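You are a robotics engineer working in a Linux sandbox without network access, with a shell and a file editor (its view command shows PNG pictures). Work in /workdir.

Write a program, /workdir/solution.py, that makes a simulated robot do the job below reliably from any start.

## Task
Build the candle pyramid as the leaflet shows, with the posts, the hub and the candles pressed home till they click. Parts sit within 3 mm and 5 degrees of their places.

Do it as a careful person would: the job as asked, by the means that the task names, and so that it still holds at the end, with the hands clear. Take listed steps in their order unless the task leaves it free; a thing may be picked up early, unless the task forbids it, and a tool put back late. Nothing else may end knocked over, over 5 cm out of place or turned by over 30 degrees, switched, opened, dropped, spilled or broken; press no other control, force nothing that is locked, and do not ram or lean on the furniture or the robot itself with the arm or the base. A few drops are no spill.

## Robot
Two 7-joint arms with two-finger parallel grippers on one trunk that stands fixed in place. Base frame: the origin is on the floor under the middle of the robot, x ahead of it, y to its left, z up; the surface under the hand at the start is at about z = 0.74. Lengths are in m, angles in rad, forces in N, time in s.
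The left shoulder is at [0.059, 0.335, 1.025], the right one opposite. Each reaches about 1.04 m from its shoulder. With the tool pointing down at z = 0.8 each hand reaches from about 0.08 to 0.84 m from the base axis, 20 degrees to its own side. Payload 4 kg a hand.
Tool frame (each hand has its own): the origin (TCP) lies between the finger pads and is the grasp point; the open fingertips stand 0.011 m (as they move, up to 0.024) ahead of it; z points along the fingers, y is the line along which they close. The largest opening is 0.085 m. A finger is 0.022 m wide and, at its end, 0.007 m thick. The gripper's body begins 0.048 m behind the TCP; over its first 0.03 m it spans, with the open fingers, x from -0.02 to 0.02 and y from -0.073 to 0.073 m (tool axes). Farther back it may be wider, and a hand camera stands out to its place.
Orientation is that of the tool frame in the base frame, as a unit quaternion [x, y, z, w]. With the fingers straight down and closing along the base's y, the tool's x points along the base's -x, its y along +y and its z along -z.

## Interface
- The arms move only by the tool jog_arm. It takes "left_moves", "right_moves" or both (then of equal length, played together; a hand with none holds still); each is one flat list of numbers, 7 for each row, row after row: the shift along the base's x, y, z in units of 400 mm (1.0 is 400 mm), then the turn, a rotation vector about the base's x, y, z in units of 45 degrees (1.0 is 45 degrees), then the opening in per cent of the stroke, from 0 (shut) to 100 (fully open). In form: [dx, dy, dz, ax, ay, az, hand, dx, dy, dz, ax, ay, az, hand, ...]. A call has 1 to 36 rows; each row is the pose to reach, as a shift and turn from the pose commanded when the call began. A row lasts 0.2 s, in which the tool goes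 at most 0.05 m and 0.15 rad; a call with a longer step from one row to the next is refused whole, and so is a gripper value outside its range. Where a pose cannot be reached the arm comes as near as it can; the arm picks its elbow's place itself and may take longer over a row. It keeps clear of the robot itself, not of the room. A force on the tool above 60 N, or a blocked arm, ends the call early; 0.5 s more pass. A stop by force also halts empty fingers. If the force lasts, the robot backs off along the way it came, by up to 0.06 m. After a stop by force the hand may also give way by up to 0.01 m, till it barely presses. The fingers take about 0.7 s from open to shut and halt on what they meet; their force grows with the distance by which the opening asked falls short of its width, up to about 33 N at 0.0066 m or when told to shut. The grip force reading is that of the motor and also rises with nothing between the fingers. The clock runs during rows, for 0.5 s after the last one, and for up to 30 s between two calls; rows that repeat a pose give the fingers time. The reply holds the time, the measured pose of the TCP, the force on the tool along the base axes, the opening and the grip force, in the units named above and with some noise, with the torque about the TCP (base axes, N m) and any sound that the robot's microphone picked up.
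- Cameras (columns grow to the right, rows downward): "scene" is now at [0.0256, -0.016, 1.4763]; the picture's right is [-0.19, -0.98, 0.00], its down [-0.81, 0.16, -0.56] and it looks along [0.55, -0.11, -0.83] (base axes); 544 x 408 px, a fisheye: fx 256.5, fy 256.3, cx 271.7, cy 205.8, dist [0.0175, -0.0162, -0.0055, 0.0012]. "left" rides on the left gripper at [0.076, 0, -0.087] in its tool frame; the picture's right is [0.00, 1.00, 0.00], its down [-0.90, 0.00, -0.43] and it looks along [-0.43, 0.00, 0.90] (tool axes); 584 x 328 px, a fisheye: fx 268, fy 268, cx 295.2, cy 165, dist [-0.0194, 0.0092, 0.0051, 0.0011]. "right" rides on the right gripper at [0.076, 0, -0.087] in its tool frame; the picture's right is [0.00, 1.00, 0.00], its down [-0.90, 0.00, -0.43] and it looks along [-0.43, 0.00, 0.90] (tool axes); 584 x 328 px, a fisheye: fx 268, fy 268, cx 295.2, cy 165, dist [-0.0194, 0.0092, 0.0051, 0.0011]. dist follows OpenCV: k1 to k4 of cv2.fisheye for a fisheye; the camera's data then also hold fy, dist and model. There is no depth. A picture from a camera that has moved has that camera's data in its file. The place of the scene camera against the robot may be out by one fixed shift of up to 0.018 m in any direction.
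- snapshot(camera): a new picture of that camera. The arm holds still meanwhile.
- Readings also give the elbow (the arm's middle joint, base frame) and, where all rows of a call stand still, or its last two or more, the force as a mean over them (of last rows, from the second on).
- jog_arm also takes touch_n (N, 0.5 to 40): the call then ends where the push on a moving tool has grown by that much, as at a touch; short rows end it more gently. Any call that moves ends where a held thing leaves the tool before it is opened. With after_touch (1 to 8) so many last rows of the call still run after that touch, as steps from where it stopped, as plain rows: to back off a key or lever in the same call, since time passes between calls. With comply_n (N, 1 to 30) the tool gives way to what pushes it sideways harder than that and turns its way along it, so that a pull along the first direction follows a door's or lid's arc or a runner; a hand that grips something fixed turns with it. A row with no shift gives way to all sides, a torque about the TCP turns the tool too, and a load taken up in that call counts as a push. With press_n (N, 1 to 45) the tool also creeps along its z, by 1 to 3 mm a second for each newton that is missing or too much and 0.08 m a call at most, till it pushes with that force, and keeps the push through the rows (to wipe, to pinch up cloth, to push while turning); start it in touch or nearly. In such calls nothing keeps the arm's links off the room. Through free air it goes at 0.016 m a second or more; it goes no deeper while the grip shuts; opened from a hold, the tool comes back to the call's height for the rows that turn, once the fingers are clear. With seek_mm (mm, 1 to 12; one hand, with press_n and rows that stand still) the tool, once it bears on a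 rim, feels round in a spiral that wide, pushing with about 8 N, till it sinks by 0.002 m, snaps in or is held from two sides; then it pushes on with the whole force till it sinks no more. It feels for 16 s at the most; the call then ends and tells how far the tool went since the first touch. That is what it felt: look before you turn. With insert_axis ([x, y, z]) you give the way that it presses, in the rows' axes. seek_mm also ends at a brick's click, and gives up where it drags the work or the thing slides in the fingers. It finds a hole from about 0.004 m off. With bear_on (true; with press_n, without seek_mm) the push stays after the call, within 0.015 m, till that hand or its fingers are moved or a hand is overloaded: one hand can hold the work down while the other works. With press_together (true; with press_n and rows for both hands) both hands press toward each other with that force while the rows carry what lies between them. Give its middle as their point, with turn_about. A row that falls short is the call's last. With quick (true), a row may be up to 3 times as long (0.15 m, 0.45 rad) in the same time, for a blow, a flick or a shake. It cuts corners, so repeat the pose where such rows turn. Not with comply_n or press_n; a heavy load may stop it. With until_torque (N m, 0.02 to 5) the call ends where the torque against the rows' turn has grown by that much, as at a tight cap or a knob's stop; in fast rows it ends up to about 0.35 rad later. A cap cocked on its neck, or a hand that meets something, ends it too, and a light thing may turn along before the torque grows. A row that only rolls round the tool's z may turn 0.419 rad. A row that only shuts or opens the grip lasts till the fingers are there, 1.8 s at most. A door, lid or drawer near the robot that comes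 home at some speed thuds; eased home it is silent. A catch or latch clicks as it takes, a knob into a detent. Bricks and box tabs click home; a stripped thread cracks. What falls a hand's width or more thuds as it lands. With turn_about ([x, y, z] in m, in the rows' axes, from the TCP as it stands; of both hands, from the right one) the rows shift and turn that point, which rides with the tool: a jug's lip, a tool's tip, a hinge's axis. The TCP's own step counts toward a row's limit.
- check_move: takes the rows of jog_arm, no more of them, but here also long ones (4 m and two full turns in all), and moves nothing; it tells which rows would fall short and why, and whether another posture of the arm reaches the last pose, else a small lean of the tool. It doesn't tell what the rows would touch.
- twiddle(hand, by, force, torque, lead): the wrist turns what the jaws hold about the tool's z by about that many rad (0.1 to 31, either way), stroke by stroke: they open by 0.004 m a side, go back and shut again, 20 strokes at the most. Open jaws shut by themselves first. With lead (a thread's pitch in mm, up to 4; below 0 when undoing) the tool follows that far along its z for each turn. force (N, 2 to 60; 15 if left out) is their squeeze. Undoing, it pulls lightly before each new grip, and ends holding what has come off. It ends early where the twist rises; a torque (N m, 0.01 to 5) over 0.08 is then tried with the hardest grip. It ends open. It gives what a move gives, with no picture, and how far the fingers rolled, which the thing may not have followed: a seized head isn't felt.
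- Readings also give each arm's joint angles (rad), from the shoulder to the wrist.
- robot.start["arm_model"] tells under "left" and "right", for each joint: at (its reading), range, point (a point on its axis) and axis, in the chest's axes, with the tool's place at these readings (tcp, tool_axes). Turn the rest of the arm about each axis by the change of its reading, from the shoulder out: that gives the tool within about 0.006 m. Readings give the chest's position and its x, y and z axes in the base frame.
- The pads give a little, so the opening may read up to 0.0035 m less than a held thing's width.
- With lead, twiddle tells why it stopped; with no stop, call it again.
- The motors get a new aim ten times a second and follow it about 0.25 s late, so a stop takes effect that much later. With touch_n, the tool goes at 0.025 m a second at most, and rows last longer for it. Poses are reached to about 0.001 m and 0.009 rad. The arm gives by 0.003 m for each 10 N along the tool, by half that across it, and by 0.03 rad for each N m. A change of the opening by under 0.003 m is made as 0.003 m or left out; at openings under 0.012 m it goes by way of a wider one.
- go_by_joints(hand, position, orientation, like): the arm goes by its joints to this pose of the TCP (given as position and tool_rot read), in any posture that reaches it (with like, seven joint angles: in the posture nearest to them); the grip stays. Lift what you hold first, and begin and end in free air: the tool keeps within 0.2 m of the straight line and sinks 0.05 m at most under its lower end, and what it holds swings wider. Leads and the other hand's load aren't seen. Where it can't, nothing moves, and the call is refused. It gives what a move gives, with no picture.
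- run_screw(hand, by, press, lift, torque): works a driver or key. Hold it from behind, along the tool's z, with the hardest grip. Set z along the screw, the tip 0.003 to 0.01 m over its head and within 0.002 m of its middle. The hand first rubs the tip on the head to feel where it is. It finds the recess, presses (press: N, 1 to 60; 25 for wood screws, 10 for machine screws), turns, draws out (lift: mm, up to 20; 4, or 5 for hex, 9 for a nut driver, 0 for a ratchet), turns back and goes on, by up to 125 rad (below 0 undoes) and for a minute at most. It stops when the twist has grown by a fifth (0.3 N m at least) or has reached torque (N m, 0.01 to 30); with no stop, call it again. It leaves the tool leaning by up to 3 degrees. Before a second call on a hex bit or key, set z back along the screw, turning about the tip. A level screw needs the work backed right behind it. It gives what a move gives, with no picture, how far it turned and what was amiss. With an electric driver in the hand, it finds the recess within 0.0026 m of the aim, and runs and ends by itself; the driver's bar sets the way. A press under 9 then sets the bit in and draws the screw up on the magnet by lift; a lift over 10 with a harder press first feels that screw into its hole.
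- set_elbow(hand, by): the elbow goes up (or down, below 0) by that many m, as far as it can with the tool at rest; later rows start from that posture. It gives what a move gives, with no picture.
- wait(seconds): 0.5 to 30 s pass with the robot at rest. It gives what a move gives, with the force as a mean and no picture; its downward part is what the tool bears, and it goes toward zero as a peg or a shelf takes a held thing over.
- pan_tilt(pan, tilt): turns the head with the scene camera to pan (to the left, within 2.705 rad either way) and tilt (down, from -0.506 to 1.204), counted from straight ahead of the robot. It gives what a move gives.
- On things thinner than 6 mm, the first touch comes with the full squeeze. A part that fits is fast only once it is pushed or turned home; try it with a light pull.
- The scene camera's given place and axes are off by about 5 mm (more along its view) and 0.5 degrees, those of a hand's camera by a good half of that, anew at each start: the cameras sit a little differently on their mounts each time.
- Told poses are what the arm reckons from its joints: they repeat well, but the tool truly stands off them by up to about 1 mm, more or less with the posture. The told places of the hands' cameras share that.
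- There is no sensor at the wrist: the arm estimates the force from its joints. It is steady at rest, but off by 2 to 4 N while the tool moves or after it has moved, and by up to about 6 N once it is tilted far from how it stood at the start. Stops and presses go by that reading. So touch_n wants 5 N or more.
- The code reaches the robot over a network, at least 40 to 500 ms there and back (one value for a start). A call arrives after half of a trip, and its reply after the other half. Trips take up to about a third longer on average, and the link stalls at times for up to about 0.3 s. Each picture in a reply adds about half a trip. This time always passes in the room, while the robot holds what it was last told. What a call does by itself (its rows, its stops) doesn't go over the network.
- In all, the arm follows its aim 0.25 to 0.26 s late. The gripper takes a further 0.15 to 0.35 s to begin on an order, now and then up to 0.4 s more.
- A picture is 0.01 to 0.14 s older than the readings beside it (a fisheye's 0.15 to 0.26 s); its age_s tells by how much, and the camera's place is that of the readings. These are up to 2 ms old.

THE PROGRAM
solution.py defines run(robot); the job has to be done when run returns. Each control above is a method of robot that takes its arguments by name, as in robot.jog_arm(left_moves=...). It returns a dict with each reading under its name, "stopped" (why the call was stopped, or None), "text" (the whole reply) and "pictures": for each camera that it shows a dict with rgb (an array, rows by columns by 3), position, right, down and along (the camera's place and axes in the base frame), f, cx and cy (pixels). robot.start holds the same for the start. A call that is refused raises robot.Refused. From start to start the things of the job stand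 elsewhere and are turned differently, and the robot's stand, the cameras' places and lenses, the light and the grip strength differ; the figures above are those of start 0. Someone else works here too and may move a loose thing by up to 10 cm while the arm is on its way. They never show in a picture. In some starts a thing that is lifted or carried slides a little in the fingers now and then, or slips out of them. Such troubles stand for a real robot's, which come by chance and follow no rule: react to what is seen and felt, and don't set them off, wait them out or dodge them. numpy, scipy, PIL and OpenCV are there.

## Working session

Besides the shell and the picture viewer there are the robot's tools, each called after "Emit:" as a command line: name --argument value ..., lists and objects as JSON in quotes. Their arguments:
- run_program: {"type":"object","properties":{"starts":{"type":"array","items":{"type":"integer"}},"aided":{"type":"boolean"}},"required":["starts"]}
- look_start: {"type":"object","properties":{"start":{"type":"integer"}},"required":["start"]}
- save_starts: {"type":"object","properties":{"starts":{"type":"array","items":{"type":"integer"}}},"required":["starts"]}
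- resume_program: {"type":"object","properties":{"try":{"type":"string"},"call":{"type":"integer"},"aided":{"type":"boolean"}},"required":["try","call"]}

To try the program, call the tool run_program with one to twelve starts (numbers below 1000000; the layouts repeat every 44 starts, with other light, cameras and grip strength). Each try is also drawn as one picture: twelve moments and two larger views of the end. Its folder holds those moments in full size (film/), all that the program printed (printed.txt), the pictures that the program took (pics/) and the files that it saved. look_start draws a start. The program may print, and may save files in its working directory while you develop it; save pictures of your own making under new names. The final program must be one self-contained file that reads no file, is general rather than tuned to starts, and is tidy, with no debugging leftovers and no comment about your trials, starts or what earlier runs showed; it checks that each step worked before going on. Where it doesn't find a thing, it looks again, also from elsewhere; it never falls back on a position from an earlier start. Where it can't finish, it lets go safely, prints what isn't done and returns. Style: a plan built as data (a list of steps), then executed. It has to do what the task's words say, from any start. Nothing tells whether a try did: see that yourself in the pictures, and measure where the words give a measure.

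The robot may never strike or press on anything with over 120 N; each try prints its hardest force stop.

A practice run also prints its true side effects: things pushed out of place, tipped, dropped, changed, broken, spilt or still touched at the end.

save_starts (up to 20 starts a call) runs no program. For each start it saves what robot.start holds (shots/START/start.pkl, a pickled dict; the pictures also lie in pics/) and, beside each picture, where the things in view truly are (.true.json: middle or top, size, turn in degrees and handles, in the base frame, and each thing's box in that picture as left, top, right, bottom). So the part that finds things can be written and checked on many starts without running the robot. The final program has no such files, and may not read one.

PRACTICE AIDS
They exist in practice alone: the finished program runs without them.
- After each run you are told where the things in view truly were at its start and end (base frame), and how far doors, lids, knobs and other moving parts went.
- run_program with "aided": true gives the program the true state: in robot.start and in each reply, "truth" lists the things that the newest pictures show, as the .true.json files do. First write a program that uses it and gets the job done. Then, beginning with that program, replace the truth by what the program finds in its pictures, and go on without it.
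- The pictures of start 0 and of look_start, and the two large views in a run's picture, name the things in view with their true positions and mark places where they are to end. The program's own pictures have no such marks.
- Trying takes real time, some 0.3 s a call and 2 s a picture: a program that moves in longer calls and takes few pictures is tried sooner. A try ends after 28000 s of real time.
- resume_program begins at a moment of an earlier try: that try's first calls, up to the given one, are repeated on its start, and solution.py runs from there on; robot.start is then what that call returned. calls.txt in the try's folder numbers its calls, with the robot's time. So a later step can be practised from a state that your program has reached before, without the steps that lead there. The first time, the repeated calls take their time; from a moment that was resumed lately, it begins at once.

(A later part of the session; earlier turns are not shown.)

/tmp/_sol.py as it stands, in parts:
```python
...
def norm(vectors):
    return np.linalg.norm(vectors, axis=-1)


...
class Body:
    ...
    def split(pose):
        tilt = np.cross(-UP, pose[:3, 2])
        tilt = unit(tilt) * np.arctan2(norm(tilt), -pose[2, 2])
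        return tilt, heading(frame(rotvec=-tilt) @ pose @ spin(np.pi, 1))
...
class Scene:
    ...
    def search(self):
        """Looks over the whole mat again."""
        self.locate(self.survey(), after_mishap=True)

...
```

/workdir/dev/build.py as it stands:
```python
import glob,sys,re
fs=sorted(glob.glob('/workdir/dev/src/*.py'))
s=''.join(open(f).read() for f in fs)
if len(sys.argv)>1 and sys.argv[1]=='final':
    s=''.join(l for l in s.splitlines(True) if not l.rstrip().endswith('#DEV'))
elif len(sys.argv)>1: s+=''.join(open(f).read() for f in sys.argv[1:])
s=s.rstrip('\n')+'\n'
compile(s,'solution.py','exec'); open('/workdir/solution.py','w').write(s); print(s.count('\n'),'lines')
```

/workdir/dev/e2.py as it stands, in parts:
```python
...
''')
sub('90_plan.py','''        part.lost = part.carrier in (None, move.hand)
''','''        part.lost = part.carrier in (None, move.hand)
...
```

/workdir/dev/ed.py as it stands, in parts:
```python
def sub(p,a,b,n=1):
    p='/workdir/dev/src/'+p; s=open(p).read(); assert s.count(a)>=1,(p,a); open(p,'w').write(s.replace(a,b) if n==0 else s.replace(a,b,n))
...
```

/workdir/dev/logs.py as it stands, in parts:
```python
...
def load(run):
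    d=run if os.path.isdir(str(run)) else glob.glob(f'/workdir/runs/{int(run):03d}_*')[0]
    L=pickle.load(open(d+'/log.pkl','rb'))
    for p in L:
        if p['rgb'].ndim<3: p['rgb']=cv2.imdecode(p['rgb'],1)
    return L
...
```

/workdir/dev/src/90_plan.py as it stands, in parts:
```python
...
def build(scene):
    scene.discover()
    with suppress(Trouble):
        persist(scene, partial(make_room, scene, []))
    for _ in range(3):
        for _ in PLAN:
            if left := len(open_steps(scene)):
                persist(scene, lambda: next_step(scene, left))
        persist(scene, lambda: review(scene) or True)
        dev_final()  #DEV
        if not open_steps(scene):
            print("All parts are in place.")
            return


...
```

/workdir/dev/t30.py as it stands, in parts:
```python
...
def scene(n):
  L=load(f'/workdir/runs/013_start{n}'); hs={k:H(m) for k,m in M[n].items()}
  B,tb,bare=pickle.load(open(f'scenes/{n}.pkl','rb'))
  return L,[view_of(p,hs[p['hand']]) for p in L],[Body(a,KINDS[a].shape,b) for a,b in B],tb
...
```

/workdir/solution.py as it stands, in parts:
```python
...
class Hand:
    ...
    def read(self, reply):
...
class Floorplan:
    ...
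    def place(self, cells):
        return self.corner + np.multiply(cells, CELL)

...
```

View /workdir/v/a.png

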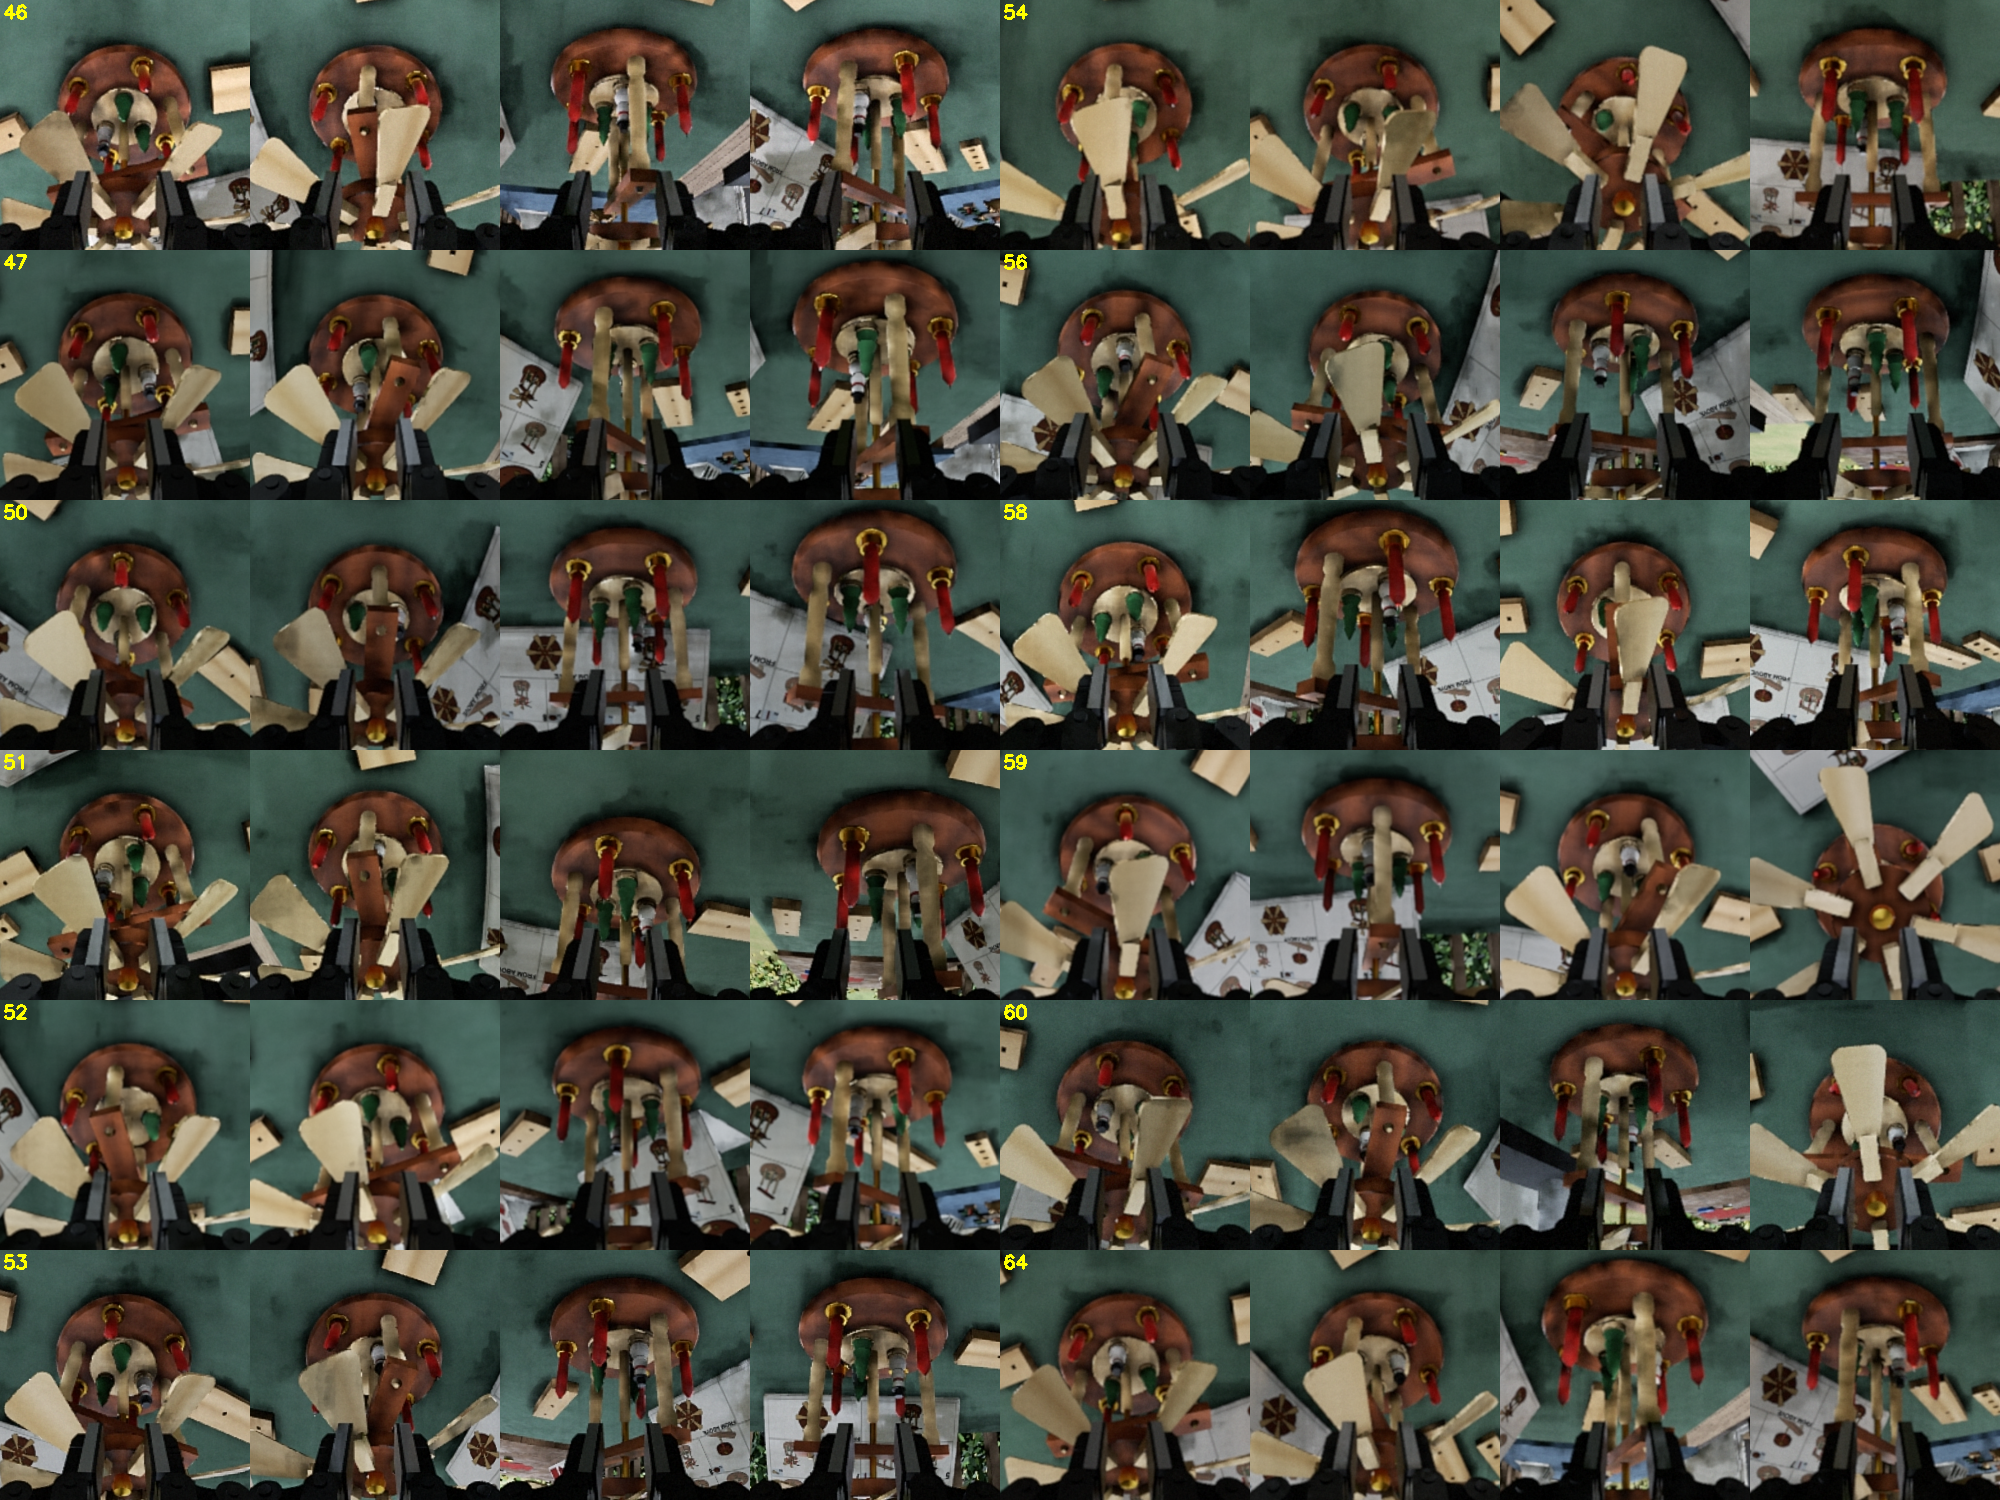

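```bash
cd /workdir/dev; cat t74.py; cat logs.py; python3 - <<'E'
import pickle
V=pickle.load(open('../runs/030_start46/log.pkl','rb'))
for i,v in enumerate(V[:75]): print(i,v['hand'],v['tag'],end=' | ')
E
awk -F'[][|]' '$2>=340 && $2<500' ../runs/030_start46/notes.txt | cut -c1-200 | head -60
```

```text
from logs import *
run=sys.argv[1]; name=sys.argv[2]
L=pickle.load(open(run+'/log.pkl','rb'))
ims=[]
for i in map(int,sys.argv[3:]):
    p=L[i]; p['rgb']=cv2.imdecode(p['rgb'],1); v=view_of(p)
    B=bodies_of(L[i+1] if p['tag']=='' else p); b=max([b for b in B if b.name==name],key=lambda b:b.pose[2,3])
    c=v.project(b.middle[None])[0].astype(int); box=[max(c[0]-70,0),max(c[1]-70,0),min(c[0]+70,584),min(c[1]+70,328)]
    im=draw(v,[b],B,scale=4,box=box); cv2.putText(im,f"{i} {p['tag']}",(3,12),0,0.45,(0,255,255),1); ims.append(im)
sheet(ims,'/workdir/v/a.png',1760)
from lib import *
import glob
def shape_of(name,cache={}):
    if name not in cache:
        f=globals().get(name.replace(' ','_')+'_shape'); cache[name]=(KINDS[name].shape if 'KINDS' in globals() and name in KINDS else f() if f and name!='rack' else None)
    return cache[name]
def load(run):
    d=run if os.path.isdir(str(run)) else glob.glob(f'/workdir/runs/{int(run):03d}_*')[0]
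    L=pickle.load(open(d+'/log.pkl','rb'))
    for p in L:
        if p['rgb'].ndim<3: p['rgb']=cv2.imdecode(p['rgb'],1)
    return L
class H:
    def __init__(s,m): s.mount_error=m
def view_of(p,hand=None):
    v=View(p,hand or H(p.get('mount',np.eye(4))),[Body('f',finger_shape(round(p['opening']/MM)),p['tool'])]); v.pic=p; return v
def bodies_of(p): return [Body(n,shape_of(n),P) for n,P in p.get('bodies',[]) if shape_of(n)]
if __name__=='__main__':
    # logs.py run scale idx[:name|:full] ...
    L=load(sys.argv[1]); ims=[]
    if len(sys.argv)==2: print([(i,p['hand'][0],p['tag']) for i,p in enumerate(L)]); sys.exit()
    for a in sys.argv[3:]:
        i,*n=a.split(':'); p=L[int(i)]; v=view_of(p); B=bodies_of(p); sc=float(sys.argv[2])
        if n and n[0]=='raw': box=[int(x) for x in n[1].split(',')] if len(n)>1 else (0,0,584,328); im=cv2.resize(p['rgb'][box[1]:box[3],box[0]:box[2],::-1],None,fx=sc,fy=sc,interpolation=cv2.INTER_CUBIC)
        else: im=draw(v,[b for b in B if not n or n[0]=='all' or b.name in n[0].split(',')],B,scale=sc,box=[int(x) for x in n[1].split(',')] if len(n)>1 else None if n else (0,0,584,328))
        cv2.putText(im,f"{i} {p['tag']}",(3,12),0,0.45,(0,255,255),1); ims.append(im)
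    sheet(ims,'/workdir/v/a.png',1760)
0 left  | 1 left  | 2 left  | 3 left  | 4 left  | 5 left  | 6 left  | 7 left  | 8 right  | 9 right  | 10 right  | 11 right  | 12 right  | 13 right  | 14 right  | 15 right  | 16 right  | 17 right  | 18 right  | 19 right  | 20 left  | 21 left  | 22 left  | 23 left  | 24 right  | 25 right  | 26 right examine vane | 27 left  | 28 left  | 29 left examine spindle | 30 left pre spindle | 31 left host base | 32 left host base | 33 left  | 34 left CHECK spindle | 35 left  | 36 left  | 37 left examine tree | 38 left pre tree | 39 left host spindle | 40 left host spindle | 41 left host spindle | 42 left host spindle | 43 left DOUBT tree | 44 right  | 45 right host spindle | 46 left host spindle | 47 left host spindle | 48 left host spindle | 49 left host spindle | 50 left host spindle | 51 left host spindle | 52 left host spindle | 53 left host spindle | 54 left  | 55 left  | 56 left examine tree | 57 right  | 58 right  | 59 right  | 60 right CHECK spindle | 61 right  | 62 right  | 63 right examine tree | 64 left  | 65 left  | 66 left examine tree | 67 left pre tree | 68 left DOUBT tree | 69 right  | 70 right host spindle | 71 left host spindle | 72 left host spindle | 73 left host spindle | 74 left DOUBT tree | [340|460|51]    mv l 3 [422.  372.7 861.7] err [ 1.2 -0.6 -0. ][ 0.2  0.3 -0. ] w 15.50 F [ 0.1 -0.8 -0.3] q [0.1 0.4 0.  2.  0.2 0.7 1.2]  
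[346|464|52]    mv l 23 [441.6 410.1 862. ] err [-0.2  0.5  0.3][0.1 0.  0.2] w 15.50 F [-2.5  0.   1.4] q [ 0.1  0.6  0.4  1.8 -0.3  1.   0.1]  
[353|469|52]    mv l 23 [402.4 423.7 861.8] err [ 0.  -0.2  0.1][ 0.3 -0.1 -0.4] w 15.50 F [0.4 0.1 1. ] q [ 0.2  0.5  0.8  2.1 -0.7  0.8 -1. ]  
[353|472|54] examine tree ('[-0.4  0.3 -0.4][-0.  -0.2  0.5]', 0, 0.7, 0.46)
[353|473|54] PLAN tree 3.26 left [423.7 402.8 776. ][ 15.4  29.9 179.8] [572.6 -29.8 809.8][-173.6   29.9 -180. ] 42.80
[362|477|54]    mv l 24 [450.  410.4 863.7] err [-0.1  0.1  0.1][ 0.  -0.   0.5] w 42.80 F [-1.5  0.1 -0.8] q [-0.   0.8  0.3  1.4 -0.2  1.5  0.1]  
[364|479|54]    mv l 4 [449.8 409.9 823.5] err [-0.3 -0.4 -0.1][ 0.   0.1 -0. ] w 42.80 F [-0.9  0.3  1.2] q [-0.   0.9  0.3  1.5 -0.2  1.4  0.2]  
[364|480|54] pre tree [ 0.7  0.1 -0.2][-0.  0. -0.] sup 0.82 0.64 124
[366|481|54]    mv l 3 [444.  408.2 810.6] err [ 0.4 -0.2  0.1][ 0.   0.1 -0. ] w 42.80 F [-0.4 -0.1  0.2] q [-0.   0.9  0.3  1.5 -0.2  1.3  0.2]  
[369|483|54]    mv l 11 [424.5 403.  775.2] err [ 0.   0.1 -0.6][0.1 0.1 0.1] w 42.80 F [0.6 0.6 0.9] q [-0.   0.9  0.3  1.6 -0.2  1.2  0.2] {'touch_n': 9} 
[371|485|54]    mv l 2 [424.7 403.1 775.4] err [0.2 0.1 0.2][0. 0. 0.] w 20.10 F [0.7 0.6 1.1] q [-0.   0.9  0.3  1.6 -0.2  1.2  0.2]  
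[371|485|54] closed tree 20.10 of 20.80
[373|486|54]    mv l 6 [424.3 403.1 807.5] err [-0.4  0.   0.1][-0.  0.  0.] w 20.10 F [-0.5  0.  -2.2] q [-0.   0.9  0.3  1.6 -0.2  1.3  0.2]  
[379|492|55]    mv l 24 [430.1 204.1 824.9] err [ 0.2 -0.2  0.2][-0.3 -0.3 -0. ] w 20.10 F [0.2 0.9 0.3] q [ 0.2  0.5 -0.2  2.1  0.2  0.4  1.2]  
[384|497|55]    mv l 24 [572.5 -28.9 836. ] err [ 0.1  0.9 -0.4][ 0.1 -0.1 -0.3] w 20.10 F [-1.9 -0.5  0.5] q [ 0.8  0.8 -0.   1.6  0.8  0.6  1.6]  
[386|498|55]    mv l 3 [572.4 -30.  836.8] err [ 0.  -0.2  0.4][ 0.  -0.1  0.3] w 20.10 F [ 0.4 -0.4  1.6] q [ 0.8  0.8 -0.   1.6  0.8  0.6  1.6]  
[386|500|55] held tree [-0.  -0.1  0.3][-0.  -0.7  0. ] sup 0.78 0.20 106
[386|501|55] host spindle [ 0.2 -0.1 -0.2][-0.  -0.  -0.1] sup 0.76 0.40 262
[388|503|55]    mv l 3 [573.2 -30.2 835.1] err [ 0.2 -0.6 -0.8][0.1 0.1 0.1] w 20.10 F [-0.5  0.7  2.3] q [ 0.8  0.8 -0.1  1.6  0.8  0.6  1.6]  
[390|504|55]    mv l 3 [572.3 -29.  823.6] err [-0.7  0.7  0.7][0.1 0.1 0.1] w 20.10 F [-0.8  1.3  2.7] q [ 0.8  0.8 -0.   1.6  0.8  0.6  1.6]  
[390|505|55] held tree [-0.4 -0.3  0.2][-0.2  0.3  0. ] sup 0.72 0.22 107
[390|506|55] host spindle [ 0.3  0.  -0.1][ 0.  -0.1  0.1] sup 0.74 0.42 482
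[392|507|55]    mv l 3 [573.7 -30.1 819.7] err [ 0.3 -0.6  0.1][-0.2 -0.2  0. ] w 20.10 F [ 0.7 -0.5  1.8] q [ 0.8  0.8 -0.   1.6  0.8  0.6  1.6]  
[394|508|55]    mv l 3 [573.6 -28.9 819.8] err [0.2 0.6 0.2][ 0.4 -0.2  0. ] w 20.10 F [ 0.2 -1.   3.3] q [ 0.8  0.8 -0.   1.6  0.8  0.6  1.6]  
[396|510|55]    mv l 10 [572.5 -29.7 813.2] err [-1.  -0.2 11.6][-0.1  0.4 -0.4] w 20.10 F [ 0.3 -0.6  2.3] q [ 0.8  0.8 -0.   1.6  0.8  0.6  1.6] {'touch_n': 6} stopped in row 7 (left hand): the forc
[396|510|55] TOUCH tree (0.0, 0.0) [-1.2 -0.3  4.5][-0.1  0.4 -0.4]
[398|512|55]    mv l 8 [573.8 -29.8 836. ] err [ 0.4 -0.3  0.4][-0.2 -0.2  0. ] w 20.10 F [ 0.4  0.2 -2.3] q [ 0.8  0.8 -0.   1.6  0.8  0.6  1.6]  
[400|513|55]    mv l 3 [573.7 -29.8 835.6] err [ 0.3 -0.3 -0. ][ 0.2 -0.2  0. ] w 20.10 F [ 0.4 -0.7  0.2] q [ 0.8  0.8 -0.   1.6  0.8  0.6  1.6]  
[400|514|55] held tree [ 0.1  0.3 -0.3][ 0.1 -0.5 -0. ] sup 0.78 0.18 107
[400|515|55] host spindle [ 0.  -0.  -0.2][-0.  -0.1 -0.4] sup 0.77 0.39 260
[402|517|55]    mv l 3 [573.4 -29.3 835.5] err [-0.2  0.2 -0.2][0.1 0.2 0.3] w 20.10 F [-0.1 -1.   1.2] q [ 0.8  0.8 -0.1  1.5  0.8  0.6  1.6]  
[404|518|55]    mv l 3 [573.2 -29.4 822.8] err [-0.4  0.1  0.1][-0.3 -0.1 -0.1] w 20.10 F [-0.6 -2.4  3.3] q [ 0.8  0.8 -0.   1.6  0.8  0.6  1.6]  
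[404|519|56] held tree [ 0.5 -0.1  0.3][-0.1  0.2  0. ] sup 0.73 0.20 106
[404|520|56] host spindle [0.1 0.  0. ][-0.1  0.2  0.1] sup 0.73 0.39 470
[406|522|56]    mv l 3 [573.4 -29.6 819.7] err [ 0.1 -0.2  0.2][ 0.2 -0.1 -0.3] w 20.10 F [0.4 0.1 3.2] q [ 0.8  0.8 -0.   1.6  0.8  0.6  1.6]  
[407|523|56]    mv l 3 [573.3 -28.8 819.8] err [0.  0.6 0.3][0.1 0.2 0.2] w 20.10 F [ 1.8 -1.6  3.1] q [ 0.8  0.8 -0.   1.6  0.8  0.6  1.6]  
[410|526|56]    mv l 10 [573.  -30.2 814.1] err [-0.3 -0.7 12.6][0.1 0.2 0.2] w 20.10 F [ 0.9 -0.9  3.3] q [ 0.8  0.8 -0.   1.6  0.8  0.6  1.6] {'touch_n': 6} stopped in row 6 (left hand): the force o
[410|526|56] TOUCH tree (0.0, 0.0) [-0.4 -0.7  5.5][0.1 0.2 0.2]
[412|528|56]    mv l 7 [573.8 -29.  835.7] err [0.5 0.4 0.2][-0.1 -0.2 -0.1] w 20.10 F [-0.2 -0.2  1.4] q [ 0.8  0.8 -0.1  1.6  0.8  0.6  1.6]  
[413|529|56]    mv l 3 [573.7 -29.  835.7] err [0.4 0.4 0.2][-0.1 -0.2 -0.1] w 20.10 F [-0.1 -0.2  1.5] q [ 0.8  0.8 -0.1  1.6  0.8  0.6  1.6]  
[413|530|56] held tree [-0.2  0.2 -0. ][ 0.  -0.1 -0. ] sup 0.76 0.16 108
[413|530|56] DOUBT tree [-0.  0.  0.][ 0.  -0.1 -0. ] sup 0.76 0.16 108
[420|536|56]    mv r 24 [ 544.6 -242.6  971.8] err [-0.2  0.2  0.1][-0.1  0.2  0.2] w 85.30 F [ 0.7 -2.7  0.1] q [-0.2  0.7 -0.2  1.2 -0.3  1.5  0.1]  
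[424|540|56]    mv r 15 [ 625.5 -103.5  904.4] err [-0.1  0.2  0.1][-0.2 -0.3 -0.2] w 85.30 F [ 0.6 -4.3  2.1] q [ 0.1  1.1 -0.   0.8 -0.6  1.6 -1.1]  
[429|546|56]    mv r 17 [ 561.  -150.6  920.6] err [ 0.6 -0.6 -0.3][-0.2  0.   0.1] w 85.30 F [ 0.9 -0.5  0.1] q [-0.   0.6 -0.   1.7 -0.9  0.9 -1.1]  
[429|549|57] SECOND tree [ 0.6  0.  -0.7][-0.2  1.5  0. ] sup 0.71 0.15 107
[436|556|57]    mv r 24 [ 450.2 -393.7 1034.4] err [-0.1  0.4  0.4][-0.3  0.1 -0.1] w 85.30 F [-0.9  1.3 -0.8] q [-0.5  0.3 -0.1  1.6 -0.3  1.3  0.7]  
[441|560|57]    mv r 22 [ 359.6 -559.9 1100.2] err [-0.4  0.1  0.2][ 0.1  0.1 -0. ] w 85.30 F [0.3 0.1 2.3] q [-0.9  0.2 -0.2  1.5  0.   1.5  2.7]  
[441|560|57] host spindle [ 0.1 -0.   0.2][-0.   0.1  0.4] sup 0.79 0.42 259
[443|562|57]    mv l 3 [571.7 -30.2 836.1] err [-0.4 -0.2 -0.1][ 0.2  0.3 -0. ] w 20.10 F [2.1 0.  1.9] q [ 0.8  0.8 -0.   1.6  0.8  0.6  1.6]  
[444|563|57]    mv l 3 [571.8 -30.3 823.3] err [-0.3 -0.2  0.1][-0.3 -0.2 -0.1] w 20.10 F [-0.2  0.   2.5] q [ 0.8  0.8 -0.   1.6  0.9  0.6  1.5]  
[444|565|57] held tree [-0.9 -0.4  0.6][ 0.1 -0.3 -0. ] sup 0.71 0.23 107
[444|565|57] host spindle [ 0.2 -0.1 -0. ][ 0.  -0.1 -0.1] sup 0.76 0.42 476
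[447|567|57]    mv l 3 [573.8 -29.1 819.4] err [ 0.6  0.5 -0.2][0.2 0.1 0. ] w 20.10 F [-0.2 -1.1  2.1] q [ 0.8  0.8 -0.   1.6  0.8  0.6  1.6]  
[448|568|57]    mv l 3 [573.  -30.1 819.8] err [-0.2 -0.5  0.2][-0.3  0.1  0. ] w 20.10 F [-0.7  0.   2.3] q [ 0.8  0.8 -0.   1.6  0.8  0.6  1.5]  
[450|570|57]    mv l 10 [572.5 -28.9 813.1] err [-0.7  0.8 11.5][0.2 0.2 0. ] w 20.10 F [ 1.  -0.1  2.8] q [ 0.8  0.8 -0.   1.6  0.9  0.6  1.5] {'touch_n': 6} stopped in row 7 (left hand): the force o
[450|570|57] TOUCH tree (0.0, 0.0) [-0.8  0.9  4.5][0.2 0.2 0. ]
[453|573|57]    mv l 8 [573.6 -30.1 835.7] err [ 0.5 -0.5  0.1][-0.2 -0.4  0. ] w 20.10 F [-0.3 -0.2 -0.5] q [ 0.8  0.8 -0.   1.6  0.8  0.6  1.6]  
[454|574|57]    mv l 3 [572.4 -29.4 835.6] err [-0.2 -0.3  0. ][0.2 0.2 0. ] w 20.10 F [ 1.2 -0.5  0.3] q [ 0.8  0.8 -0.   1.6  0.8  0.6  1.6]  
[454|576|58] held tree [0.3 0.3 0.1][ 0.  -0.9  0. ] sup 0.74 0.18 107
```

```bash
cd /workdir/dev; python3 logs.py ../runs/030_start46 3.6 42:tree,spindle:215,100,375,260 44:tree,spindle:215,85,375,245 45:tree,spindle:215,85,375,245 42:raw:215,100,375,260 44:raw:215,85,375,245 45:raw:215,85,375,245; awk -F'[][|]' '$2>=600 && $2<1000' ../runs/030_start46/notes.txt | grep -E "TOUCH|PLAN|SECOND|CHECK|closed" | cut -c1-200; cd ../runs; for d in 02[89]_* 030_*; do echo $d $(for p in spindle tree snowman post beam candle hub vane; do echo -n "$p:$(grep -c "TOUCH $p" $d/notes.txt) "; done); done
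```

```text
[600|707|77] PLAN tree 4.08 left [769.9 393.3 778.6][ 135.3   29.9 -179.8] [571.9 -30.1 812.4][-171.7   30.1  179.9] 42.80
[639|743|84] PLAN tree 4.08 left [769.2 393.7 778.6][ 134.3   29.6 -179.8] [571.9 -30.1 812.4][-171.7   30.1  179.9] 42.80
[663|756|84] closed tree 20.50 of 20.80
[699|796|88] SECOND tree [ 0.2  0.6 -0.3][ 0.9  0.8 -0.2] sup 0.67 0.21 111
[718|815|88] TOUCH tree (0.0, 0.0) [ 0.1 -0.3  5.8][ 0.2 -0.1 -0.3]
[734|831|88] TOUCH tree (0.0, 0.0) [-0.3 -0.3  5. ][-0.1 -0.1  0.2]
[754|854|89] SECOND tree [ 0.4  0.1 -0.7][-0.2  1.5 -0.1] sup 0.69 0.23 111
[779|877|90] TOUCH tree (0.0, 0.0) [-0.8 -0.8  4.2][-0.2 -0.3 -0.1]
[795|893|90] TOUCH tree (-0.6, 0.5) [-1.4  0.4  0.3][-0.   0.3 -0.2]
[816|910|92] CHECK tree [-0.1 -0.3 -0.1][-0.2  0.3 -0. ] sup 0.77 0.59 202
[816|910|92] PLAN tree 10.36 right [508.3 -32.1 790.1][-157.    37.8 -160.1] [619.2 -88.  808.9][115.9 -57.8 176.4] 42.80
[848|937|96] closed tree 20.50 of 20.80
[880|978|97] SECOND tree [ 0.2 -0.  -0.6][-0.3 -1.1  0.2] sup 0.62 0.24 82
[902|1001|97] TOUCH tree (0.0, 0.0) [ 0.7 -0.8 -1.6][0.  0.1 0.2]
[924|1020|98] CHECK tree [ 0.3 -0.4 -0.2][ 0.3 -0.1  0. ] sup 0.77 0.59 204
[924|1020|99] PLAN snowman 3.75 left [741.7 128.8 791.4][-150.    29.9  180. ] [633.6 -15.9 827.3][ 71.2  26.7 178.4] 40.00
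[962|1053|101] PLAN snowman 3.75 left [741.6 129.  791. ][-149.9   30.  -180. ] [633.6 -15.9 827.3][ 71.2  26.7 178.4] 40.00
[980|1067|101] closed snowman 17.00 of 18.00
028_start10 spindle:1 tree:2 snowman:1 post:2 beam:1 candle:4 hub:1 vane:6
028_start12 spindle:1 tree:2 snowman:1 post:2 beam:1 candle:5 hub:1 vane:7
028_start13 spindle:1 tree:2 snowman:1 post:3 beam:1 candle:4 hub:1 vane:7
028_start14 spindle:1 tree:2 snowman:1 post:3 beam:1 candle:6 hub:1 vane:6
028_start16 spindle:1 tree:2 snowman:1 post:1 beam:0 candle:0 hub:0 vane:0
028_start27 spindle:1 tree:2 snowman:1 post:3 beam:6 candle:11 hub:1 vane:8
028_start31 spindle:1 tree:2 snowman:1 post:3 beam:1 candle:4 hub:1 vane:7
028_start33 spindle:1 tree:2 snowman:1 post:2 beam:1 candle:4 hub:1 vane:6
028_start6 spindle:1 tree:4 snowman:1 post:2 beam:2 candle:7 hub:1 vane:6
028_start7 spindle:1 tree:2 snowman:1 post:3 beam:1 candle:5 hub:1 vane:11
028_start8 spindle:1 tree:2 snowman:1 post:3 beam:1 candle:9 hub:1 vane:7
028_start9 spindle:1 tree:4 snowman:1 post:2 beam:1 candle:6 hub:1 vane:7
029_start16 spindle:1 tree:2 snowman:1 post:3 beam:15 candle:5 hub:1 vane:7
029_start44 spindle:1 tree:2 snowman:1 post:3 beam:1 candle:8 hub:1 vane:7
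029_start45 spindle:1 tree:2 snowman:1 post:2 beam:3 candle:4 hub:1 vane:7
029_start47 spindle:1 tree:2 snowman:1 post:2 beam:1 candle:8 hub:1 vane:7
029_start48 spindle:1 tree:2 snowman:1 post:2 beam:1 candle:4 hub:1 vane:6
029_start49 spindle:1 tree:4 snowman:1 post:3 beam:1 candle:4 hub:1 vane:6
029_start55 spindle:1 tree:2 snowman:1 post:2 beam:1 candle:6 hub:1 vane:8
029_start57 spindle:1 tree:2 snowman:1 post:2 beam:1 candle:4 hub:1 vane:6
029_start61 spindle:2 tree:2 snowman:1 post:3 beam:3 candle:6 hub:1 vane:7
029_start62 spindle:1 tree:2 snowman:1 post:2 beam:1 candle:4 hub:1 vane:6
029_start63 spindle:1 tree:2 snowman:1 post:2 beam:1 candle:4 hub:1 vane:6
029_start65 spindle:3 tree:2 snowman:1 post:2 beam:3 candle:6 hub:1 vane:6
030_start46 spindle:1 tree:11 snowman:1 post:2 beam:1 candle:4 hub:1 vane:6
030_start47 spindle:1 tree:2 snowman:1 post:2 beam:1 candle:6 hub:1 vane:6
030_start50 spindle:1 tree:3 snowman:1 post:2 beam:1 candle:6 hub:1 vane:6
030_start51 spindle:1 tree:5 snowman:1 post:2 beam:3 candle:6 hub:1 vane:8
030_start52 spindle:1 tree:2 snowman:1 post:2 beam:8 candle:4 hub:1 vane:7
030_start53 spindle:1 tree:2 snowman:1 post:2 beam:1 candle:6 hub:1 vane:6
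030_start54 spindle:1 tree:2 snowman:1 post:2 beam:1 candle:5 hub:1 vane:6
030_start56 spindle:1 tree:3 snowman:1 post:2 beam:1 candle:5 hub:1 vane:11
030_start58 spindle:1 tree:2 snowman:1 post:2 beam:1 candle:5 hub:1 vane:6
030_start59 spindle:1 tree:3 snowman:1 post:2 beam:16 candle:5 hub:1 vane:10
030_start60 spindle:1 tree:3 snowman:1 post:2 beam:1 candle:5 hub:1 vane:6
030_start64 spindle:1 tree:2 snowman:1 post:2 beam:5 candle:6 hub:1 vane:6
```

View /workdir/v/a.png

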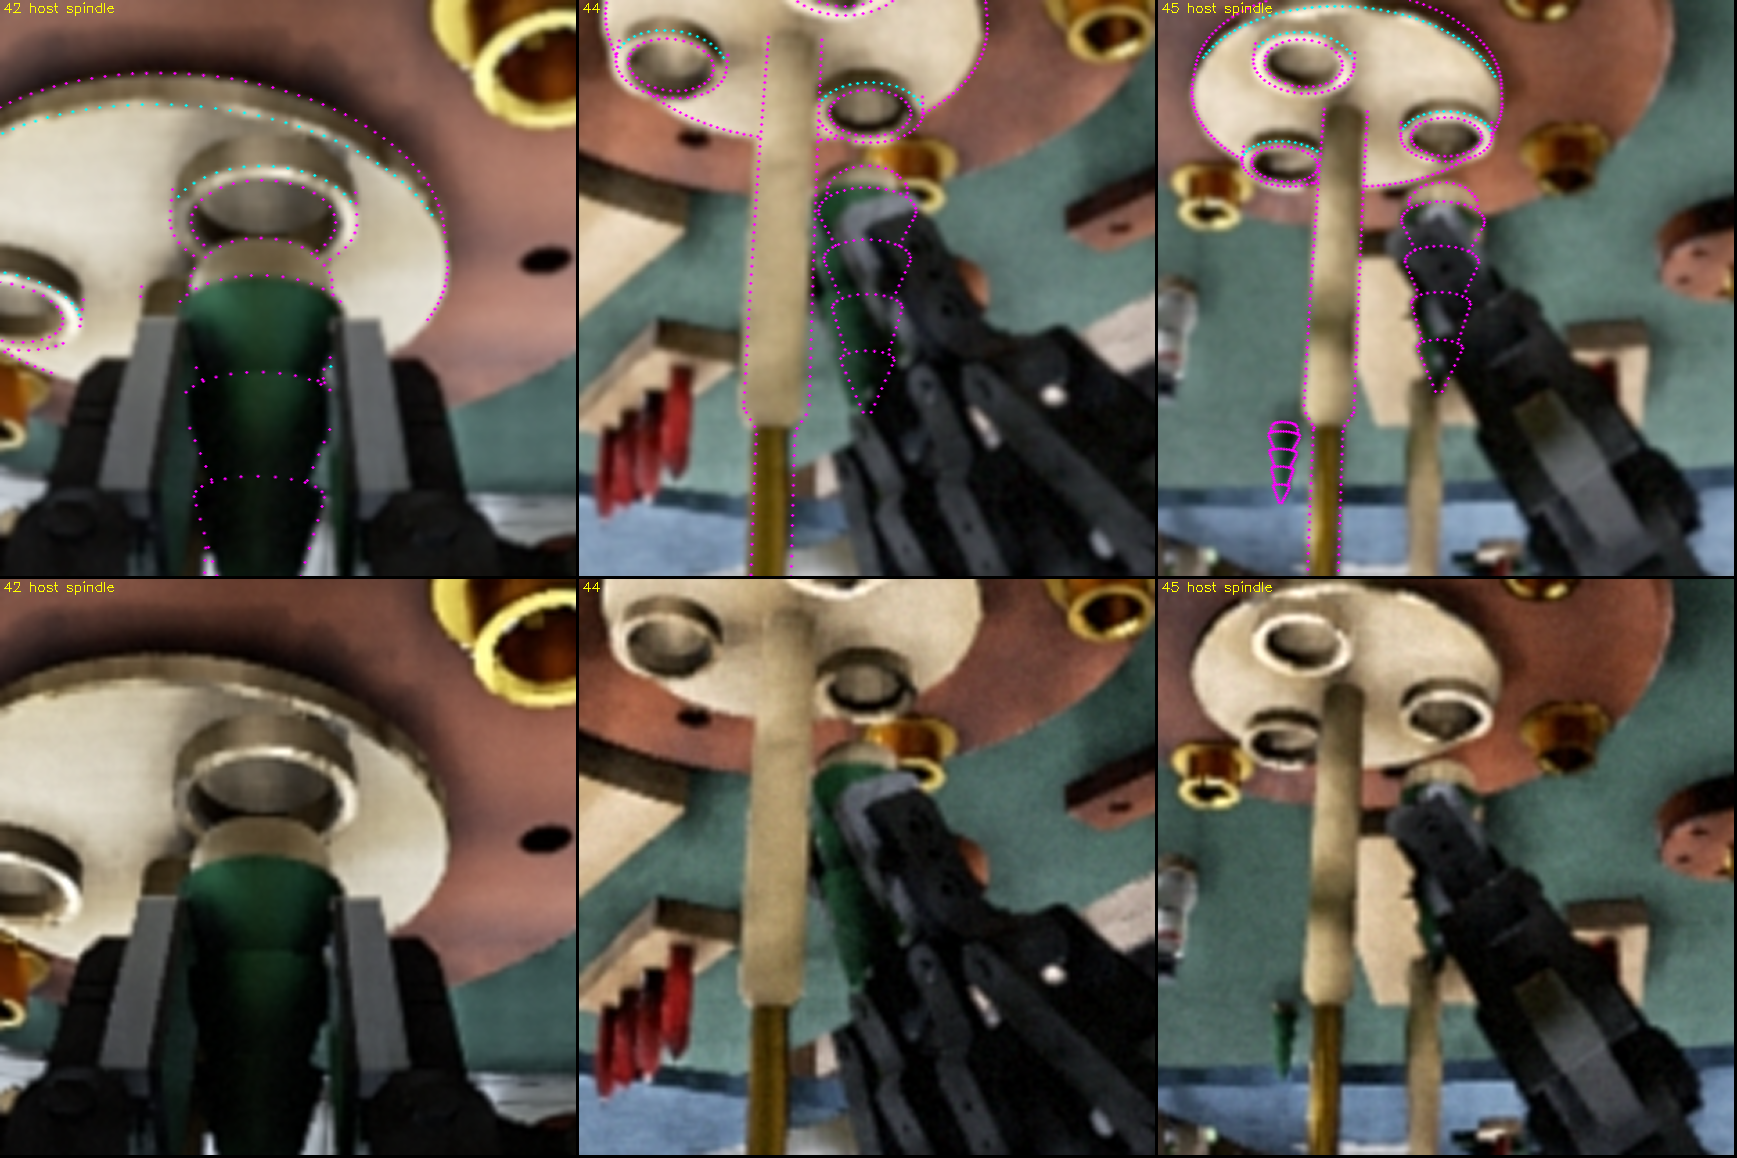

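```bash
cd /workdir/runs; python3 - <<'E'
import re,glob,collections,pickle
import numpy as np
from scipy.spatial.transform import Rotation as R
D=collections.defaultdict(list)
num=lambda s:np.array(s.split(),float)
for f in sorted(glob.glob('02[6-9]_*/notes.txt')+glob.glob('030_*/notes.txt')):
    tool=None
    for l in open(f):
        m=re.search(r'PLAN (\w+) [\d.]+ (\w+) \[.*?\]\[.*?\] \[(.*?)\]\[(.*?)\]',l)
        if m: tool=R.from_euler('ZYX',num(m.group(4)),degrees=True).as_matrix(); side=m.group(2); k=0
        m=re.search(r'TOUCH (\w+) \(.*?\) \[(.*?)\]',l)
        if m and tool is not None:
            d=num(m.group(2)); x=tool[:2,0]/np.linalg.norm(tool[:2,0]); y=tool[:2,1]/np.linalg.norm(tool[:2,1])
            D[m.group(1)].append((d[:2]@x,d[:2]@y,d[2],k,side=='left',np.degrees(np.arccos(-tool[2,2])))); k+=1
for n,lim in (('tree',3.5),('snowman',3.5),('candle',6.5),('post',7),('vane',8)):
    a=np.array(D[n]); ok=a[:,2]<lim
    print(n,len(a),'ok',ok.sum(),'mean ok',a[ok,:2].mean(0).round(2),'sd',a[ok,:2].std(0).round(2),'fail',a[~ok,:2].mean(0).round(2) if (~ok).any() else '', 'first-try rate',ok[a[:,3]==0].mean().round(2), 'by pitch',[(lo,int(((a[:,5]>=lo)&(a[:,5]<hi)&(a[:,3]==0)).sum()),round(float(ok[(a[:,5]>=lo)&(a[:,5]<hi)&(a[:,3]==0)].mean()),2)) for lo,hi in((0,10),(10,22),(22,36),(36,90)) if ((a[:,5]>=lo)&(a[:,5]<hi)&(a[:,3]==0)).any()])
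E
```

```text
tree 137 ok 103 mean ok [ 0.94 -0.06] sd [0.52 0.79] fail [ 0.31 -0.06] first-try rate 0.85 by pitch [(22, 103, 0.84), (36, 2, 1.0)]
snowman 52 ok 52 mean ok [1.11 0.15] sd [0.51 0.99] fail  first-try rate 1.0 by pitch [(22, 48, 1.0), (36, 4, 1.0)]
candle 268 ok 197 mean ok [0.26 0.01] sd [0.53 0.27] fail [ 0.22 -0.08] first-try rate 0.76 by pitch [(0, 36, 0.94), (10, 121, 0.74), (22, 23, 0.74), (36, 17, 0.53)]
post 113 ok 102 mean ok [ 0.15 -0.04] sd [0.54 0.43] fail [0.08 0.22] first-try rate 0.89 by pitch [(0, 38, 0.92), (10, 25, 0.84), (22, 25, 0.84), (36, 13, 1.0)]
vane 328 ok 284 mean ok [0.21 0.02] sd [0.53 0.52] fail [-0.06  0.07] first-try rate 0.89 by pitch [(0, 98, 0.92), (10, 107, 0.93), (22, 79, 0.8)]<stdin>:14: RuntimeWarning: invalid value encountered in arccos
```

```bash
cd /workdir/dev; python3 build.py final; cp ../solution.py final_031.py; grep -n -i -E "DEV\b|note\(|report\(|truth|pickle|open\(|trial|start [0-9]|dev_" ../solution.py; awk 'length>120' ../solution.py | wc -l; python3 - <<'E'
import re
s=open('/workdir/solution.py').read()
print(len(re.findall(r'\n{4,}',s)))
print('\n'.join(l.strip()[:150] for l in s.split('\n') if '#' in l and '-----' not in l))
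import importlib.util,time
t=time.time(); sp=importlib.util.spec_from_file_location('s','/workdir/solution.py'); m=importlib.util.module_from_spec(sp); sp.loader.exec_module(m); print('import ok',round(time.time()-t,1),len(m.PLAN))
E
```

```text
2389 lines
0
0
self.edges = np.zeros((0, 17))   # point, tangent, two face normals, way out, colour, is a hole
self.flanks = np.zeros((0, 7))   # axis x, y; radius, z; normal r, z; colour
self.cones = np.zeros((0, 6))    # axis x, y; z0, z1; r0, r1
self.blocks = []                 # planes of convex blocks
self.corners = np.zeros((0, 3))  # their corners
self.skin = np.zeros((0, 3))     # points all over its surface
self.tones = np.zeros(0, int)    # their colours
RACK_HOLES = {"spindle": (60, -60), "post": (40, 95, -40, -95)}     # along the long rack, either way round
SWEEP = 0.117       # how far the vanes reach out over the base
# rests are the ways in which things of a kind are laid out, falls those in which they may land when dropped.
# How far a thing may be off a first guess: sideways, in height (both mm) and in tilt (degrees).
# Each row: colour, weight, then mean and deviation of warmth, greenness and lightness against the mat.
self.support = 0.0      # the share of its outline that the last fit found
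self.contrast = 0.0     # how well that outline parts its colour from other colours
self.seen = 0           # how many points of its outline were in sight
self.lost = False       # it has moved and has to be found again
self.witnesses = []     # the hands that have measured it from near by, as it lies now
SHOULDER = np.array([0.059, 0.335, 0])     # the left one, from the chest
self.stuck = False      # a joint has come to its end
self.flipped = self.joints[5] < -0.2    # the wrist is bent the other way round
ahead, across, _ = wrist_of(pose) - self.shoulder * (1, -1, 1)      # from the other shoulder
WIDE_BERTH = 22 * MM    # the room that a travelling hand leaves to things, where it can
OVER_ALL = 1.07     # at this height the hands pass over everything
# Where the left hand stands for pictures of the whole mat: x, y, yaw, pitch.  The right hand mirrors it.
NEAR_LOOK, WIDE_LOOK = (0.2, 0.04), (0.3, 0.16)     # the camera's distance and the radius searched
self.base_turn = 0.0        # how far the hands have turned the base
self.letdowns = Counter()   # how often a hand had a mishap with a grip, and with a part
self.dragged = []           # where the fingertips have begun to drag things
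# The tool stands at pose in the part's frame, and ends at end in the frame of the place that the part goes to.
# Grips that lay a part on the mat, how it then lies, and the grips with which it is taken from there.
STAND_OFF = 55 * MM     # the hand comes straight at a part from this far
LIFT = 32 * MM          # and lifts it straight by this much
RELEASE = 8 * MM        # the fingers let go by this much
# Where a round part that lies on its side is gripped to carry it as it lies: heights and widths.
# The hand takes the part with the tool at grasp (in the part's frame) and brings it from origin to goal.
HOVER = 20 * MM         # a part waits this far over the mouth of its seat
# How far a thing that is in place may be off: sideways, in height (both mm), in tilt and in heading (degrees).
# The parts that turn, and the angle after which they look the same.
BEAM_PLAY = 3.5 * DEG       # the base lags so far behind a hand that turns it by the beam
SPINDLE_LEAN = 3.3 * DEG    # till the beam holds it
ROD_SHOULDER = 39 * MM      # where the beam, so far over its seat, comes to the thick part of the spindle's rod
self.nudge = NO_OFFSET      # how far beside the seat the part is tried
self.beside = NO_OFFSET     # how far beside the rod the beam is tried
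# A part goes into one of the seats on its host.  From entry above the seat it is in the way in; the hand looks
# from aside where the part hides the seat.
import ok 0.7 18
```

```bash
cd /workdir/dev; python3 - <<'E'
from ed import *
sub('90_plan.py','''            print("All parts are in place.")''','''            print(f"All parts are in place; {sum(hand.clicks for hand in scene.hands)} clicks were heard.")''')
E
python3 build.py final; cp ../solution.py final_031.py; cp -r src src_031; tail -32 ../solution.py; md5sum ../solution.py
```

```text
2389 lines
    """Works on the first open step.  Tells whether fewer than so many are left."""
    if len(open_steps(scene)) >= left:
        advance(scene, open_steps(scene)[0])
    return len(open_steps(scene)) < left


def build(scene):
    scene.discover()
    with suppress(Trouble):
        persist(scene, partial(make_room, scene, []))
    for _ in range(3):
        for _ in PLAN:
            if left := len(open_steps(scene)):
                persist(scene, lambda: next_step(scene, left))
        persist(scene, lambda: review(scene) or True)
        if not open_steps(scene):
            print(f"All parts are in place; {sum(hand.clicks for hand in scene.hands)} clicks were heard.")
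            return


def run(robot):
    scene = Scene(robot)
    try:
        build(scene)
    except Trouble as trouble:
        print("Stopped:", trouble)
    finally:
        for hand in scene.hands:
            with suppress(Trouble):
                scene.park(hand)
        if open_steps(scene):
            print("Not in place:", ", ".join(step.part for step in open_steps(scene)))
44dda1d1c9e5d3eb98148e6e2cf697fe  ../solution.py
```

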